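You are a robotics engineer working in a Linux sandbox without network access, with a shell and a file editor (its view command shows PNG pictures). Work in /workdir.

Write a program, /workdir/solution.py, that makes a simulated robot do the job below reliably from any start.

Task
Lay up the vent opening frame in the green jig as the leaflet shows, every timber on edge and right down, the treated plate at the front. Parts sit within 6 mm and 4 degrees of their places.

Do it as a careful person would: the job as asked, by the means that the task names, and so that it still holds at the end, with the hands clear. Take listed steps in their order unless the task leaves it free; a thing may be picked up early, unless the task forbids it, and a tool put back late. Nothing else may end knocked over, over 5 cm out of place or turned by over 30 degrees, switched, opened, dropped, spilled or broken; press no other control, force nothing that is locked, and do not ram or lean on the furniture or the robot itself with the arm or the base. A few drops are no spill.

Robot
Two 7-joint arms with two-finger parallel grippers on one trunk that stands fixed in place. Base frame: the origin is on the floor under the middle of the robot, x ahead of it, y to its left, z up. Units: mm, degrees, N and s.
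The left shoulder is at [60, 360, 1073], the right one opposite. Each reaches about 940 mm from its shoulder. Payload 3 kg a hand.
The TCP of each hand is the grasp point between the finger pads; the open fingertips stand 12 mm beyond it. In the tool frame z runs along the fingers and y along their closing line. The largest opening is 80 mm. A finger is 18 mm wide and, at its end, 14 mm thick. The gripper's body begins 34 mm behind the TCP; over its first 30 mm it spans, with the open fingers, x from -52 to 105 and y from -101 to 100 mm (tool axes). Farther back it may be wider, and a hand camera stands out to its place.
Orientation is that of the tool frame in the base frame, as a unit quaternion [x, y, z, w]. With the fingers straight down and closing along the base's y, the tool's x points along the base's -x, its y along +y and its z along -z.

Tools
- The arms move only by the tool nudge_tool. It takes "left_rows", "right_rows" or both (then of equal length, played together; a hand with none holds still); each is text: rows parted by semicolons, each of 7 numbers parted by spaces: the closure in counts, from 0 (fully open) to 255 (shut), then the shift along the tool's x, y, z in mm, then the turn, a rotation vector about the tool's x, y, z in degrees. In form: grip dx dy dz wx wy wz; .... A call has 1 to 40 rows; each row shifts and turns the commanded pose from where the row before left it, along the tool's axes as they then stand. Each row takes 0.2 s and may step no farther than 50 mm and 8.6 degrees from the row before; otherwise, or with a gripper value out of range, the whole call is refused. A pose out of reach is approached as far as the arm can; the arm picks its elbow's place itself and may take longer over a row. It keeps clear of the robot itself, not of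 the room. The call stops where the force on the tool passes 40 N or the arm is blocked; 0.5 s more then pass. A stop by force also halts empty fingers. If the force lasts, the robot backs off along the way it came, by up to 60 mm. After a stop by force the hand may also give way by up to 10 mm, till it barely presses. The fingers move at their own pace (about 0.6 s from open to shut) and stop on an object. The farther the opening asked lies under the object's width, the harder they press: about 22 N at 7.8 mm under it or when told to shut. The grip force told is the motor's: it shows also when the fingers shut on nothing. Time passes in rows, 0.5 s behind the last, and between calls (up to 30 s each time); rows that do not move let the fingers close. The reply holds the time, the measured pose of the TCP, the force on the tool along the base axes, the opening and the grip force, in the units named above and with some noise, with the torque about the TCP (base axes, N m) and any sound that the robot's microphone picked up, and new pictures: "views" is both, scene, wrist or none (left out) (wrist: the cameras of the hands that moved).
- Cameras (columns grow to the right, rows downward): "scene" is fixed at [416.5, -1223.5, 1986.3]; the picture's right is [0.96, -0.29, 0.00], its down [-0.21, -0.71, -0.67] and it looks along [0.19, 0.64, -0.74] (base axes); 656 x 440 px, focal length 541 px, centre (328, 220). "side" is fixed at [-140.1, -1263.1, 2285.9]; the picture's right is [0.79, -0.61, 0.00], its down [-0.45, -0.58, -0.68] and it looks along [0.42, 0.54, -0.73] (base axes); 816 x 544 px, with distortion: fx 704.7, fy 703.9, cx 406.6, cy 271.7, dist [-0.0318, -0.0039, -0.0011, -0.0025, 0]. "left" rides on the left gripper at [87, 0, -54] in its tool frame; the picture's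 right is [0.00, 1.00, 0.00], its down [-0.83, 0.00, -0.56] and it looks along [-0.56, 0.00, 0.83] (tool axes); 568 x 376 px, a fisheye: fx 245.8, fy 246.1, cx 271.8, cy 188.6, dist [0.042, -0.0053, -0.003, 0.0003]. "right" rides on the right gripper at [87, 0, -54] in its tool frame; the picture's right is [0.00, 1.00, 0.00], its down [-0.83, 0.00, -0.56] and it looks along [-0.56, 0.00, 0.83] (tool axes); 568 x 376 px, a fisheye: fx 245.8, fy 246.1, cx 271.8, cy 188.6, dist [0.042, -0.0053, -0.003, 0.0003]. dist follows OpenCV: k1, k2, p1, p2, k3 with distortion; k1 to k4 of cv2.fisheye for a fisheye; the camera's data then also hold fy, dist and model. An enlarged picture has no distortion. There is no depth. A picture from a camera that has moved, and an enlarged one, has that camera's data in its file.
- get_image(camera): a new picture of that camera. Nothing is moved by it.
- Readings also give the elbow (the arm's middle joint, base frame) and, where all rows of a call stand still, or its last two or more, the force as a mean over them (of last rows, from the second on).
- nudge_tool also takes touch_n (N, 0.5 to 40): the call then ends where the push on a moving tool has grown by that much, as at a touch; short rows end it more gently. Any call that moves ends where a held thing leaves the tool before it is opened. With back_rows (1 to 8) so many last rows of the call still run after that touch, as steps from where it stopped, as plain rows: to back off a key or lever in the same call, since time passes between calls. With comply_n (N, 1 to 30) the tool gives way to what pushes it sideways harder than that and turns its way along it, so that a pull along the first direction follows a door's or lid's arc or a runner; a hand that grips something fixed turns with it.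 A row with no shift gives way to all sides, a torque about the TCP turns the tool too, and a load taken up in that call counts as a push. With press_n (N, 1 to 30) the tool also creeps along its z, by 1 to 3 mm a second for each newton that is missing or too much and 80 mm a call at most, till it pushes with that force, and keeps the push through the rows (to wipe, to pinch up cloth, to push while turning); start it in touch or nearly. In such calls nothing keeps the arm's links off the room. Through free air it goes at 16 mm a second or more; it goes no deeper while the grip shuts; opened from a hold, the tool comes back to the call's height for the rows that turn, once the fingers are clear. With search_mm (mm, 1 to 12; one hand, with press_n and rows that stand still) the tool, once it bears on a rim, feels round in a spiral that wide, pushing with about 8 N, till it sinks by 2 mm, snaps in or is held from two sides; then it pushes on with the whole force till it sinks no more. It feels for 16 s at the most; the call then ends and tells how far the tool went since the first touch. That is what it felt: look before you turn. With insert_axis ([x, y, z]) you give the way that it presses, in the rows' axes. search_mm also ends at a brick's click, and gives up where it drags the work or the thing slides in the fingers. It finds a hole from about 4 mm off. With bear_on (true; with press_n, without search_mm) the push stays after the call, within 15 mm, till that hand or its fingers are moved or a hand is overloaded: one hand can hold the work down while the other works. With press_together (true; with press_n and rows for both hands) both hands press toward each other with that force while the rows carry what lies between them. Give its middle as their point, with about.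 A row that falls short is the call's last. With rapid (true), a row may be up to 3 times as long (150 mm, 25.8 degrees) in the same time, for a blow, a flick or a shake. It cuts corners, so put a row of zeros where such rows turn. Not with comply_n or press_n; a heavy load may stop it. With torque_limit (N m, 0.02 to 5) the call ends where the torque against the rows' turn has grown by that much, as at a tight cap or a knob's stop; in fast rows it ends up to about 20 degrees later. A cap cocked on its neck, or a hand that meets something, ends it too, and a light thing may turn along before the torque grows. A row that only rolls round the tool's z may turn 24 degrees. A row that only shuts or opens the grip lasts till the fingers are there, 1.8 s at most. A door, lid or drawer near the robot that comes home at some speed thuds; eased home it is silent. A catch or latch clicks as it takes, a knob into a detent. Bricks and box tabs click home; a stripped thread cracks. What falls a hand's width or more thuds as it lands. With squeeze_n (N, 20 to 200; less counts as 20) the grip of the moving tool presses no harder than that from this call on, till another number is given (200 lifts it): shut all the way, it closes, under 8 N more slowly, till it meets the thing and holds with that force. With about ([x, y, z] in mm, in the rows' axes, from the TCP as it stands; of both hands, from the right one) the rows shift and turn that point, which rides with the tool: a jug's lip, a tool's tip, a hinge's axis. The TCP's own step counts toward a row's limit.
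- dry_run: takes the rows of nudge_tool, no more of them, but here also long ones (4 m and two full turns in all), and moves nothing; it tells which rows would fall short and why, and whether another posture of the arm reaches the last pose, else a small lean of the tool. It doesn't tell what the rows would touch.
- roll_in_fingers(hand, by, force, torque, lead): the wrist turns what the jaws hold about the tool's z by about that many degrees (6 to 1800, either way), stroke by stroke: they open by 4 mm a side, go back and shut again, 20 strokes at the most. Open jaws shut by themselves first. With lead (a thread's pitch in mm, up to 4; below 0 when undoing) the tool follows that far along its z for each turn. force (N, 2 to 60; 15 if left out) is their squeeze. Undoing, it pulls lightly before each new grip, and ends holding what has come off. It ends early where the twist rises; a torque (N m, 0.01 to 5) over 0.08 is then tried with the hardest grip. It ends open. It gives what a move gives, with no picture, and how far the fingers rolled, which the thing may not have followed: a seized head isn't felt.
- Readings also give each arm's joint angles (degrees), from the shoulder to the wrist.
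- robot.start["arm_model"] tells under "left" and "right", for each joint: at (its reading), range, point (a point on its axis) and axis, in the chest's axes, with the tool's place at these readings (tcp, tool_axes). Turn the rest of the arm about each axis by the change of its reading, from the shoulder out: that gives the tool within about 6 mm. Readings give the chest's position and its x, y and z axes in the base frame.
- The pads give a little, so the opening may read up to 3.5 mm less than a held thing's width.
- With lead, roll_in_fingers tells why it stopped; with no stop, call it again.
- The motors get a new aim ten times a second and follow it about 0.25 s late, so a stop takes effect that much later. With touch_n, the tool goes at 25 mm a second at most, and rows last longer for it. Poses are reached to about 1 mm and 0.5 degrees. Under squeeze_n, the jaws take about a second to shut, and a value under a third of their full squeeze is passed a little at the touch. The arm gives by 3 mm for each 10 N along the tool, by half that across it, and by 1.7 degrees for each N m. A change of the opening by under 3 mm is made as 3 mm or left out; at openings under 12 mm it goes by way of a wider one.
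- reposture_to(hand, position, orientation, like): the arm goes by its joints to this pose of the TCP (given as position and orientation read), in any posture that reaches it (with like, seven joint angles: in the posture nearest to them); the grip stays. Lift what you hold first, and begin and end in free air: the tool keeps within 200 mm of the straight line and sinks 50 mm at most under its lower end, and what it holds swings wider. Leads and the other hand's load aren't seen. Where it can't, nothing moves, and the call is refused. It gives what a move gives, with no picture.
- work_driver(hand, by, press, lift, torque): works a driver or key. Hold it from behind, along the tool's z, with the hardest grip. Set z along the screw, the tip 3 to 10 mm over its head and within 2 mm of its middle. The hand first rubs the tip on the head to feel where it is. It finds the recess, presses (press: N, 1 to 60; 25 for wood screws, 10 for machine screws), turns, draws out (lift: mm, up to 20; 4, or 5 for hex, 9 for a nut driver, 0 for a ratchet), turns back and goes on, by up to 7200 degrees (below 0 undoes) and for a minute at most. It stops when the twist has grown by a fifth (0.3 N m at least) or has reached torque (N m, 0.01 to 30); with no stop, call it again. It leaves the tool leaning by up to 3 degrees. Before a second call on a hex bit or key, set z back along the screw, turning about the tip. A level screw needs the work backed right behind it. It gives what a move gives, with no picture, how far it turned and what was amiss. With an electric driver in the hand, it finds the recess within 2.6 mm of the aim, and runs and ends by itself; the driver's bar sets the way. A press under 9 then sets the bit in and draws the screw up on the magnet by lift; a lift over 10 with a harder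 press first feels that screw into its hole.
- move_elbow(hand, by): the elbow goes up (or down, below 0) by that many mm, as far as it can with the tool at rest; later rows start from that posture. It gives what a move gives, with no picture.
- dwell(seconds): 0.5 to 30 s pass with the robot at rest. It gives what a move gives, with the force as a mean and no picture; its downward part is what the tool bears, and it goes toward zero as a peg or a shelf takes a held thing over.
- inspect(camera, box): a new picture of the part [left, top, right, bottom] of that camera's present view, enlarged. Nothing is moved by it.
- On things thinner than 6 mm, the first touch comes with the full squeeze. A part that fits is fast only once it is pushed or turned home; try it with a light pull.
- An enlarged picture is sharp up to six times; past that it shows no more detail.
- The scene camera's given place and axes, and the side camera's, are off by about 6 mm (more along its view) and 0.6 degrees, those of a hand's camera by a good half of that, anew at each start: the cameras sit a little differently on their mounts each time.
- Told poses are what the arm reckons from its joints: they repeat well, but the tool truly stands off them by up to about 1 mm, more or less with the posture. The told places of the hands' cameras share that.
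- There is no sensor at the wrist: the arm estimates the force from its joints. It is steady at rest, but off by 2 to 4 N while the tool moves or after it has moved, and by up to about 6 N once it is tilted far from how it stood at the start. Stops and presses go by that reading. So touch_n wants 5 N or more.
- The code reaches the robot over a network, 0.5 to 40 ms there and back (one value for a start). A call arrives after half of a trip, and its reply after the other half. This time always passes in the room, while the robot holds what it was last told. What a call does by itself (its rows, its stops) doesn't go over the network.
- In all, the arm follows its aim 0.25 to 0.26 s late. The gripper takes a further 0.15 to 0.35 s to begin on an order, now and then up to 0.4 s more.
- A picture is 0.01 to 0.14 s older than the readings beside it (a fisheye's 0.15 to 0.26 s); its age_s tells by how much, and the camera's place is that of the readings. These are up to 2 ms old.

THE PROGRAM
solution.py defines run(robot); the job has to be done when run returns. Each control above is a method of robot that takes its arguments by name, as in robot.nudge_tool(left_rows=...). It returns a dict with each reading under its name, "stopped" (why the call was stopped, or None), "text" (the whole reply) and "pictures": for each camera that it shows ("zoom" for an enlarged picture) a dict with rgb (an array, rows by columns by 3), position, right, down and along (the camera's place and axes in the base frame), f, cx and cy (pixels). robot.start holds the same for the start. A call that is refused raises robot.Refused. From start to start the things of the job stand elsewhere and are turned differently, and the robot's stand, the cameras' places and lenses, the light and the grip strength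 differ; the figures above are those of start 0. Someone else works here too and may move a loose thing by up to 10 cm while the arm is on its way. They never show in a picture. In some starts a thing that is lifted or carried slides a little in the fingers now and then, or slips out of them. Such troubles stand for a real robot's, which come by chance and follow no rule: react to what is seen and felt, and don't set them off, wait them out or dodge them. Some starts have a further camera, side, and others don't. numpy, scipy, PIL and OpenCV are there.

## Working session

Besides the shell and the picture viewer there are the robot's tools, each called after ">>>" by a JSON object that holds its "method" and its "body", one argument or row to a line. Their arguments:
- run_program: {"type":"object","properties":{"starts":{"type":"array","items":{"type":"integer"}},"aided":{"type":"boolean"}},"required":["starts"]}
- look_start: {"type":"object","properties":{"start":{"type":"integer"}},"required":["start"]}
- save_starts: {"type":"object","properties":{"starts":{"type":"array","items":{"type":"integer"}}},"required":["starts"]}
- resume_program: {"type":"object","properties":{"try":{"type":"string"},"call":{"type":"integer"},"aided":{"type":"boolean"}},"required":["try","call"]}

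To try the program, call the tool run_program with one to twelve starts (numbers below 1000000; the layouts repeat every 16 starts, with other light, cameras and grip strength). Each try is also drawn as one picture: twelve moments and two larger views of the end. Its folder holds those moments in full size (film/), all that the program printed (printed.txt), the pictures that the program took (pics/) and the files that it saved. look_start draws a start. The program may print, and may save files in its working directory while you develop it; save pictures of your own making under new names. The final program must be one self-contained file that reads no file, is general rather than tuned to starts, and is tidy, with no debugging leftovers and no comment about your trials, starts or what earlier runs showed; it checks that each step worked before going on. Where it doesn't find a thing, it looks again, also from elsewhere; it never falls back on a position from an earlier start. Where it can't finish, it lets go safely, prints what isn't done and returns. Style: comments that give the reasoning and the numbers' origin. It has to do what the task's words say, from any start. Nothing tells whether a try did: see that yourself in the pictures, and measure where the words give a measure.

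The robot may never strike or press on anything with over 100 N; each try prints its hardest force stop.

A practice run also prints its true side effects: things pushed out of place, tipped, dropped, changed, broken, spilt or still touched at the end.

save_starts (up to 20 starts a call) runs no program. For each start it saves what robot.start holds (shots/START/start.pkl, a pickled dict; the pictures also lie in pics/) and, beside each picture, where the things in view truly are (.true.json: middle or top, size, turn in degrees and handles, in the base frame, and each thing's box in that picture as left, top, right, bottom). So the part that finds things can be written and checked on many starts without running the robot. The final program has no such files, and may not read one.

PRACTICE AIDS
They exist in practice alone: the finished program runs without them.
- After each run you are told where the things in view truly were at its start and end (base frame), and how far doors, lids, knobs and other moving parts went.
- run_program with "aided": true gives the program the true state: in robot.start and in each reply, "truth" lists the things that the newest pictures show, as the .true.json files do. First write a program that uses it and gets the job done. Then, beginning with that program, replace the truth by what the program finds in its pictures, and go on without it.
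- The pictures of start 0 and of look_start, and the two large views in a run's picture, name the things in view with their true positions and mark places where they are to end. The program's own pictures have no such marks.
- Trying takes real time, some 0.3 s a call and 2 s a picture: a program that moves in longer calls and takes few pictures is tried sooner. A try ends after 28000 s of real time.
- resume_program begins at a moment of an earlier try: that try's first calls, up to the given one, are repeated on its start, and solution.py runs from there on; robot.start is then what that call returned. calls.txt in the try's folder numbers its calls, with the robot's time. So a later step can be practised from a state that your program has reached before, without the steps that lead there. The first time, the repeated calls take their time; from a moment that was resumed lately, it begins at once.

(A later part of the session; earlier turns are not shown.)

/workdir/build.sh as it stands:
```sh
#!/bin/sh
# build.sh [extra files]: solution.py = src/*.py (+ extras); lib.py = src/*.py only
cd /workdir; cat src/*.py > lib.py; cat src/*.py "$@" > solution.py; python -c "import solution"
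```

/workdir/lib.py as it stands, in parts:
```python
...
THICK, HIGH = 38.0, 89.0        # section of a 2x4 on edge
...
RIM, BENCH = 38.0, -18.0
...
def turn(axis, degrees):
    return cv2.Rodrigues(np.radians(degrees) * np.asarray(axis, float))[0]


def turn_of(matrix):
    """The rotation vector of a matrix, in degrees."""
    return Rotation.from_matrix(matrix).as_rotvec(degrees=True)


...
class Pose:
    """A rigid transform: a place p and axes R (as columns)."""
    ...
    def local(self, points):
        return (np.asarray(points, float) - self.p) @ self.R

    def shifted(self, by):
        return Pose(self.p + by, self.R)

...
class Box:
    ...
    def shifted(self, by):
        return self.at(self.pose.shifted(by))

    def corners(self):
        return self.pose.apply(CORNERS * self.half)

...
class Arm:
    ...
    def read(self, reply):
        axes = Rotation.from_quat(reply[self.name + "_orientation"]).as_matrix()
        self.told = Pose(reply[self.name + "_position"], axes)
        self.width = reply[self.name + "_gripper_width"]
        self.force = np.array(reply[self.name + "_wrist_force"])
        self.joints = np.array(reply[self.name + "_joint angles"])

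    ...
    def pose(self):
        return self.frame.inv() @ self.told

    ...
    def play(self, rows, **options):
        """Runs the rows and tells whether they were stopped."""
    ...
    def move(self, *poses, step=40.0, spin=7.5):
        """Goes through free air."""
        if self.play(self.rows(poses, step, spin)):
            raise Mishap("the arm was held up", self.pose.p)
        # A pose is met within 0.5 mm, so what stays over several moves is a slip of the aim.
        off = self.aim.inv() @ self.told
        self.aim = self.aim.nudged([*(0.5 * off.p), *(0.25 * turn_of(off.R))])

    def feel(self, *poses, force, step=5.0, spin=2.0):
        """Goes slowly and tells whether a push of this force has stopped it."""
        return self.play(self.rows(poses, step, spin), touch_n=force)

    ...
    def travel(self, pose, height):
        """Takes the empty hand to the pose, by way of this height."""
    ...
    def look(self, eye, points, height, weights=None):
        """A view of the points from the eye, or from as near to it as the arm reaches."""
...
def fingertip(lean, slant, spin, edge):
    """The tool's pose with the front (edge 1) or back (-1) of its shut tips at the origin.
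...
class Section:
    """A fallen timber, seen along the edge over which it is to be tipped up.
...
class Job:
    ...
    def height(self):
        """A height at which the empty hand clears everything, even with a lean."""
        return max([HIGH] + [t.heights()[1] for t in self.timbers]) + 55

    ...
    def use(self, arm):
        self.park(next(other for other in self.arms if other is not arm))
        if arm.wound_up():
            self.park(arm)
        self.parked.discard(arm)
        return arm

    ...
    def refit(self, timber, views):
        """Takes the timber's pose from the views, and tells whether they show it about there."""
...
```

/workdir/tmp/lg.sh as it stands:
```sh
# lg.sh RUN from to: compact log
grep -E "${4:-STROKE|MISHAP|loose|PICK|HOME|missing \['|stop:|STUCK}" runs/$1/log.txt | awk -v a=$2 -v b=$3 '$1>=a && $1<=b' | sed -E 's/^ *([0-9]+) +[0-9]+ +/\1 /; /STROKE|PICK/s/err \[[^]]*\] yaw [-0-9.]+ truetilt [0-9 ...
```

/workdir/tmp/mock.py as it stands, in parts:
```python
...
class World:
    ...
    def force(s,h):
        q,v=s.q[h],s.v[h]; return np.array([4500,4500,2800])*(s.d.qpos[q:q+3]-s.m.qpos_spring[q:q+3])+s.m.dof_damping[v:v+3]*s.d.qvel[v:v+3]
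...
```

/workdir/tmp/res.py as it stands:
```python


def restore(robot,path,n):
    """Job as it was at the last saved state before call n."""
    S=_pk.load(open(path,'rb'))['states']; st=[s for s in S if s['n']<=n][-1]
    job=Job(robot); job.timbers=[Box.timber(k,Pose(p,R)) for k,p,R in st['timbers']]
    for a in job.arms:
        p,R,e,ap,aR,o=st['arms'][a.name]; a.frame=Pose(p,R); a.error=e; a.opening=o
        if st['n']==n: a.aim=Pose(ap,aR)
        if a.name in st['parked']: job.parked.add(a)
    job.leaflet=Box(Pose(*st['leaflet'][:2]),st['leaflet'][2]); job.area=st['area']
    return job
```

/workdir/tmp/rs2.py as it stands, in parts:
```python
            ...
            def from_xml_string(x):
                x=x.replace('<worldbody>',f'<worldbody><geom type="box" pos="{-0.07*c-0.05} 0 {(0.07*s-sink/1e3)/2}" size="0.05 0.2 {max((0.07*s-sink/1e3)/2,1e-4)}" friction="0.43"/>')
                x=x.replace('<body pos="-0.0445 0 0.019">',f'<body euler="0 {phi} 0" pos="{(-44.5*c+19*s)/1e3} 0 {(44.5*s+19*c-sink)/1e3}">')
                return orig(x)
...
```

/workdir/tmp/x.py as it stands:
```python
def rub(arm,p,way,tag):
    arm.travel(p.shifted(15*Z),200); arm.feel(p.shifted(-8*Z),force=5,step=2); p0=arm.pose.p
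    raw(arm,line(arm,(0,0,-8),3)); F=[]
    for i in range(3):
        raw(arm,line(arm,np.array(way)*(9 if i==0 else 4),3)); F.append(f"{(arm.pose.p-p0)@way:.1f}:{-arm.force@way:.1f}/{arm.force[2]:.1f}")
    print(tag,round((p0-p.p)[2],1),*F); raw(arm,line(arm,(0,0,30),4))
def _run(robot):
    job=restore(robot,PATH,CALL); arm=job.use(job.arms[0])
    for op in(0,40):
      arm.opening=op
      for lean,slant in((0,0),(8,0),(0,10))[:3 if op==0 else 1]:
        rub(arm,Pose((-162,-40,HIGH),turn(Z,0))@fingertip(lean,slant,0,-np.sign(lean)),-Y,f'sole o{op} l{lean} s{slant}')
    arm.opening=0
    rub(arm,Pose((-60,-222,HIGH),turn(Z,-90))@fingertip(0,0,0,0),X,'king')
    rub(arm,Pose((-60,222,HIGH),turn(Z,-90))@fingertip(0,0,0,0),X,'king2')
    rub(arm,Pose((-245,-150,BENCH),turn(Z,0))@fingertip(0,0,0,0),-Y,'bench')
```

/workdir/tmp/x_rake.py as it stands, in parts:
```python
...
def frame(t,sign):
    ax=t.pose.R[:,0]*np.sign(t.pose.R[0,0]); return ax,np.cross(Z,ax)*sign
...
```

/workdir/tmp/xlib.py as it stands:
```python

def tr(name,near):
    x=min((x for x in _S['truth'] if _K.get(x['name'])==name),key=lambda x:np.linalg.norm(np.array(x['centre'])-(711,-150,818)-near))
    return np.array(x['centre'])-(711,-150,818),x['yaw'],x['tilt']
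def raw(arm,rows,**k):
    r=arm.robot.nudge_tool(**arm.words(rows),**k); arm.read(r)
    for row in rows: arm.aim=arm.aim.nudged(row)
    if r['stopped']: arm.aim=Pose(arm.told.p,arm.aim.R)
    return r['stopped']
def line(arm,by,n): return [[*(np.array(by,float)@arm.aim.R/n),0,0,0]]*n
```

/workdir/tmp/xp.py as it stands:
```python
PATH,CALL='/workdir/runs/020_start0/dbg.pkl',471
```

>>> {"method": "resume_program", "body": {
  "try": "020_start0",
  "call": 471,
  "aided": true
}}

```text
start 0: the program ran to its end; ended at 998 s after 65 calls; force stops 1, the hardest at 40 N; side effects: none; picture: runs/030_start0/film.png
truly, at the start (base frame, mm): treated sole plate middle [708.0, 263.0, 844.0], turned -3.0 degrees; top plate middle [742.0, -558.0, 844.0], turned -3.0 degrees; king stud middle [598.0, 178.0, 844.0], turned 6.0 degrees; king stud middle [819.0, -467.0, 844.0], turned 2.0 degrees; header piece middle [763.0, 344.0, 844.0], turned 3.0 degrees; header piece middle [740.0, -649.0, 844.0], turned 1.0 degrees; jack stud middle [610.0, 456.0, 844.0], turned -19.0 degrees; jack stud middle [834.0, 454.0, 844.0], turned 11.0 degrees; cripple block middle [798.0, 178.0, 844.0], turned 1.0 degrees; cripple block middle [599.0, -474.0, 844.0], turned -1.0 degrees; cripple block middle [508.0, -478.0, 844.0], turned 17.0 degrees; rough sill middle [778.0, -730.0, 844.0], turned -4.0 degrees
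truly, at the end (base frame, mm): treated sole plate middle [549.0, -151.0, 862.0], turned -90.0 degrees; top plate middle [874.0, -150.0, 862.0], turned -90.0 degrees; king stud middle [713.0, 73.0, 862.0], turned 0.0 degrees; king stud middle [713.0, -373.0, 862.0], turned 0.0 degrees; header piece middle [796.0, -151.0, 862.0], turned 90.0 degrees; header piece middle [834.0, -149.0, 862.0], turned 90.0 degrees; jack stud middle [672.0, 35.0, 862.0], turned 0.0 degrees; jack stud middle [673.0, -333.0, 862.0], turned 0.0 degrees; cripple block middle [604.0, -5.0, 862.0], turned 0.0 degrees; cripple block middle [604.0, -150.0, 862.0], turned 0.0 degrees; cripple block middle [604.0, -295.0, 862.0], turned 0.0 degrees; rough sill middle [778.0, -730.0, 844.0], turned -4.0 degrees
sole o0 l0 s0 0.1 1.8:13.0/14.8 5.1:13.8/16.4 9.4:14.0/16.0
sole o0 l8 s0 2.3 2.2:12.7/15.2 5.8:13.5/15.3 10.0:14.2/15.8
sole o0 l0 s10 -0.0 1.0:14.5/15.7 5.7:14.7/15.0 9.3:14.6/15.0
sole o40 l0 s0 0.3 6.3:3.5/16.3 10.1:5.5/17.8 13.3:8.4/17.4
king 0.0 5.5:-0.6/4.2 9.1:2.8/5.5 12.9:3.2/2.7
king2 -0.1 5.7:14.2/16.4 9.6:12.9/15.0 14.9:11.8/15.7
bench 0.2 1.1:19.6/24.2 4.9:18.9/23.8 8.6:21.8/22.9
[65] END 80s real, 0 views, open 1
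```

```bash
cd /workdir; echo "PATH,CALL='/workdir/runs/026_start45/dbg.pkl',265" > tmp/xp.py; python - <<'E'
s=open('/workdir/tmp/x.py').read()
s=s.replace("(-162,-40,HIGH)","(-162,30,HIGH)").replace("    rub(arm,Pose((-60,-222,HIGH),turn(Z,-90))@fingertip(0,0,0,0),X,'king')\n","    rub(arm,Pose((100,-120,127),turn(Z,0))@fingertip(0,0,0,0),-X,'header'); print(tr('header',np.array([0,-120,100])))\n")
open('/workdir/tmp/x.py','w').write(s)
E
./build.sh tmp/dbg.py tmp/res.py tmp/xlib.py tmp/xp.py tmp/x.py
```

```text
(no output)
```

>>> {"method": "resume_program", "body": {
  "try": "026_start45",
  "call": 265,
  "aided": true
}}

```text
start 45: the program ran to its end; ended at 520 s after 56 calls; force stops 1, the hardest at 40 N; side effects: vf head2 is still touched; picture: runs/031_start45/film.png
truly, at the start (base frame, mm): treated sole plate middle [704.0, 265.0, 844.0], turned 0.0 degrees; top plate middle [732.0, -538.0, 844.0], turned 0.0 degrees; king stud middle [651.0, 188.0, 844.0], turned -4.0 degrees; king stud middle [849.0, -461.0, 844.0], turned 0.0 degrees; header piece middle [732.0, 334.0, 844.0], turned -3.0 degrees; header piece middle [763.0, -601.0, 844.0], turned -2.0 degrees; jack stud middle [610.0, 461.0, 844.0], turned 16.0 degrees; jack stud middle [879.0, 433.0, 844.0], turned 20.0 degrees; cripple block middle [913.0, 172.0, 844.0], turned -6.0 degrees; cripple block middle [629.0, -461.0, 844.0], turned 0.0 degrees; cripple block middle [523.0, -478.0, 844.0], turned 11.0 degrees; rough sill middle [624.0, -740.0, 844.0], turned 13.0 degrees
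truly, at the end (base frame, mm): treated sole plate middle [549.0, -151.0, 862.0], turned -90.0 degrees; top plate middle [874.0, -149.0, 862.0], turned 90.0 degrees; king stud middle [713.0, 73.0, 862.0], turned 0.0 degrees; king stud middle [818.0, -498.0, 819.0], turned 0.0 degrees; header piece middle [732.0, 334.0, 844.0], turned -3.0 degrees; header piece middle [683.0, -278.0, 926.0], turned 0.0 degrees; jack stud middle [610.0, 461.0, 844.0], turned 16.0 degrees; jack stud middle [879.0, 433.0, 844.0], turned 20.0 degrees; cripple block middle [702.0, 415.0, 844.0], turned 15.0 degrees; cripple block middle [626.0, -465.0, 844.0], turned -6.0 degrees; cripple block middle [523.0, -478.0, 844.0], turned 11.0 degrees; rough sill middle [624.0, -740.0, 844.0], turned 13.0 degrees
sole o0 l0 s0 0.0 3.4:12.0/12.8 7.5:12.1/20.1 10.4:14.7/15.3
sole o0 l8 s0 2.4 2.2:12.7/13.0 6.0:14.0/13.4 9.8:13.4/12.2
sole o0 l0 s10 -0.1 0.9:15.0/13.9 5.2:13.7/13.9 9.4:13.5/13.3
sole o40 l0 s0 0.3 7.0:3.4/16.8 11.4:2.7/16.1 15.1:3.8/15.4
header 0.1 7.0:5.4/11.3 10.4:6.1/10.6 15.0:5.9/11.7
(array([ -29., -126.,  108.]), 1.0, 90)
king2 -0.1 7.1:5.2/13.9 11.3:4.6/13.1 15.1:4.4/14.0
[56] MISHAP the arm was held up [-245. -150.   93.]
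[56] CRASH Traceback (most recent call last):
  File "solution.py", line 2110, in run
    try: _run(_Proxy(robot))
         ~~~~^^^^^^^^^^^^^^^
  File "solution.py", line 2154, in _run
    rub(arm,Pose((-245,-150,BENCH),turn(Z,0))@fingertip(0,0,0,0),-Y,'bench')
    ~~~^^^^^^^^^^^^^^^^^^^^^^^^^^^^^^^^^^^^^^^^^^^^^^^^^^^^^^^^^^^^^^^^^^^^^
  File "solution.py", line 2140, in rub
    arm.travel(p.shifted(15*Z),200); arm.feel(p.shifted(-8*Z),force=5,step=2); p0=arm.pose.p
    ~~~~~~~~~~^^^^^^^^^^^^^^^^^^^^^
  File "solution.py", line 948, in travel
    self.move(pose)
    ~~~~~~~~~^^^^^^
  File "solution.py", line 916, in move
    raise Mishap("the arm was held up", self.pose.p)
<run_path>.Mishap: the arm was held up

[56] END 71s real, 0 views, open 9
```

```bash
cd /workdir
cat > tmp/x.py <<'E'
def rub(arm,p,way,tag,n=3,who=None):
    arm.travel(p.shifted(15*Z),200); arm.feel(p.shifted(-8*Z),force=5,step=2); p0=arm.pose.p
    raw(arm,line(arm,(0,0,-8),3)); F=[]; t0=who and tr(who,p.p)[0]
    for i in range(3):
        raw(arm,line(arm,np.array(way)*(9 if i==0 else 5),n)); F.append(f"{(arm.pose.p-p0)@way:.1f}:{-arm.force@way:.1f}/{arm.force[2]:.1f}"+(f"[{(tr(who,p.p)[0]-t0)@way:.0f}]" if who else ''))
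    print(tag,round((p0-p.p)[2],1),*F,arm.width); raw(arm,line(arm,(0,0,30),4))
def _run(robot):
    job=restore(robot,PATH,CALL); arm=job.use(job.arms[0])
    tip=lambda p,h,lean=0,slant=0: Pose(p,turn(Z,h))@fingertip(lean,slant,0,np.sign(lean))
    arm.opening=40
    rub(arm,tip((16,60,RIM),0),Y,'block o40 y'); rub(arm,tip((16,60,RIM),0),X,'block o40 x')
    arm.opening=0
    rub(arm,tip((-60,222,HIGH),-90),X,'king2 y',who='king stud'); rub(arm,tip((-60,222,HIGH),0),X,'king2 x',who='king stud')
    rub(arm,tip((-60,222,HIGH),0,8),X,'king2 x lean',who='king stud');  rub(arm,tip((-60,222,HIGH),0),-X,'king2 -x slow',12,who='king stud')
    rub(arm,tip((-162,100,HIGH),-90),Y,'sole x')
    k=(107,-348,20)
    rub(arm,tip(k,0),-X,'flat king x',who='king stud'); rub(arm,tip(k,0,8),X,'flat king lean',who='king stud'); rub(arm,tip(k,-90),-X,'flat king y',who='king stud'); rub(arm,tip(k,0),X,'flat king slow',15,who='king stud')
E
./build.sh tmp/dbg.py tmp/res.py tmp/xlib.py tmp/xp.py tmp/x.py
```

```text
(no output)
```

>>> {"method": "resume_program", "body": {
  "try": "026_start45",
  "call": 265,
  "aided": true
}}

```text
start 45: the program ran to its end; ended at 603 s after 98 calls; force stops 4, the hardest at 40 N; side effects: none; picture: runs/032_start45/film.png
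truly, at the start (base frame, mm): treated sole plate middle [704.0, 265.0, 844.0], turned 0.0 degrees; top plate middle [732.0, -538.0, 844.0], turned 0.0 degrees; king stud middle [651.0, 188.0, 844.0], turned -4.0 degrees; king stud middle [849.0, -461.0, 844.0], turned 0.0 degrees; header piece middle [732.0, 334.0, 844.0], turned -3.0 degrees; header piece middle [763.0, -601.0, 844.0], turned -2.0 degrees; jack stud middle [610.0, 461.0, 844.0], turned 16.0 degrees; jack stud middle [879.0, 433.0, 844.0], turned 20.0 degrees; cripple block middle [913.0, 172.0, 844.0], turned -6.0 degrees; cripple block middle [629.0, -461.0, 844.0], turned 0.0 degrees; cripple block middle [523.0, -478.0, 844.0], turned 11.0 degrees; rough sill middle [624.0, -740.0, 844.0], turned 13.0 degrees
truly, at the end (base frame, mm): treated sole plate middle [548.0, -149.0, 862.0], turned -90.0 degrees; top plate middle [874.0, -149.0, 862.0], turned 90.0 degrees; king stud middle [709.0, 73.0, 862.0], turned 0.0 degrees; king stud middle [797.0, -498.0, 819.0], turned 0.0 degrees; header piece middle [732.0, 334.0, 844.0], turned -3.0 degrees; header piece middle [689.0, -276.0, 926.0], turned 1.0 degrees; jack stud middle [610.0, 461.0, 844.0], turned 16.0 degrees; jack stud middle [879.0, 433.0, 844.0], turned 20.0 degrees; cripple block middle [702.0, 415.0, 844.0], turned 15.0 degrees; cripple block middle [616.0, -465.0, 844.0], turned -3.0 degrees; cripple block middle [523.0, -478.0, 844.0], turned 11.0 degrees; rough sill middle [624.0, -740.0, 844.0], turned 13.0 degrees
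block o40 y 0.3 7.8:3.9/13.2 11.6:5.0/14.2 18.1:4.7/13.6 40.3
block o40 x 0.4 6.3:12.4/15.4 11.7:9.4/12.0 16.3:16.2/20.0 39.7
king2 y 0.2 8.5:5.2/13.8[2] 13.0:5.2/13.6[2] 18.1:5.5/12.7[2] 0.0
king2 x 0.2 6.5:8.1/14.6[0] 11.1:6.4/13.8[0] 16.3:7.4/13.2[0] 0.0
king2 x lean 0.4 1.4:-0.7/-1.4[0] 6.0:-0.3/1.5[0] 12.0:0.4/2.4[0] 0.0
king2 -x slow 0.4 6.5:5.0/11.8[2] 11.1:5.7/12.4[3] 15.7:5.4/12.7[3] 0.0
sole x 0.2 5.8:7.9/18.5 11.0:8.8/17.0 16.1:8.8/18.3 0.0
flat king x 0.3 6.1:6.1/10.1[5] 11.3:4.5/10.0[8] 16.1:4.6/10.1[11] 0.0
flat king lean 1.0 8.6:-1.1/2.3[2] 8.5:-0.9/1.2[2] 13.0:-1.0/0.8[2] 0.0
flat king y 0.3 6.8:5.8/11.5[6] 11.3:5.3/12.0[10] 16.6:4.1/11.1[14] 0.0
flat king slow 0.2 8.9:4.1/10.6[2] 13.5:3.7/11.4[2] 17.8:4.0/11.0[4] 0.0
[98] END 129s real, 0 views, open 9
```

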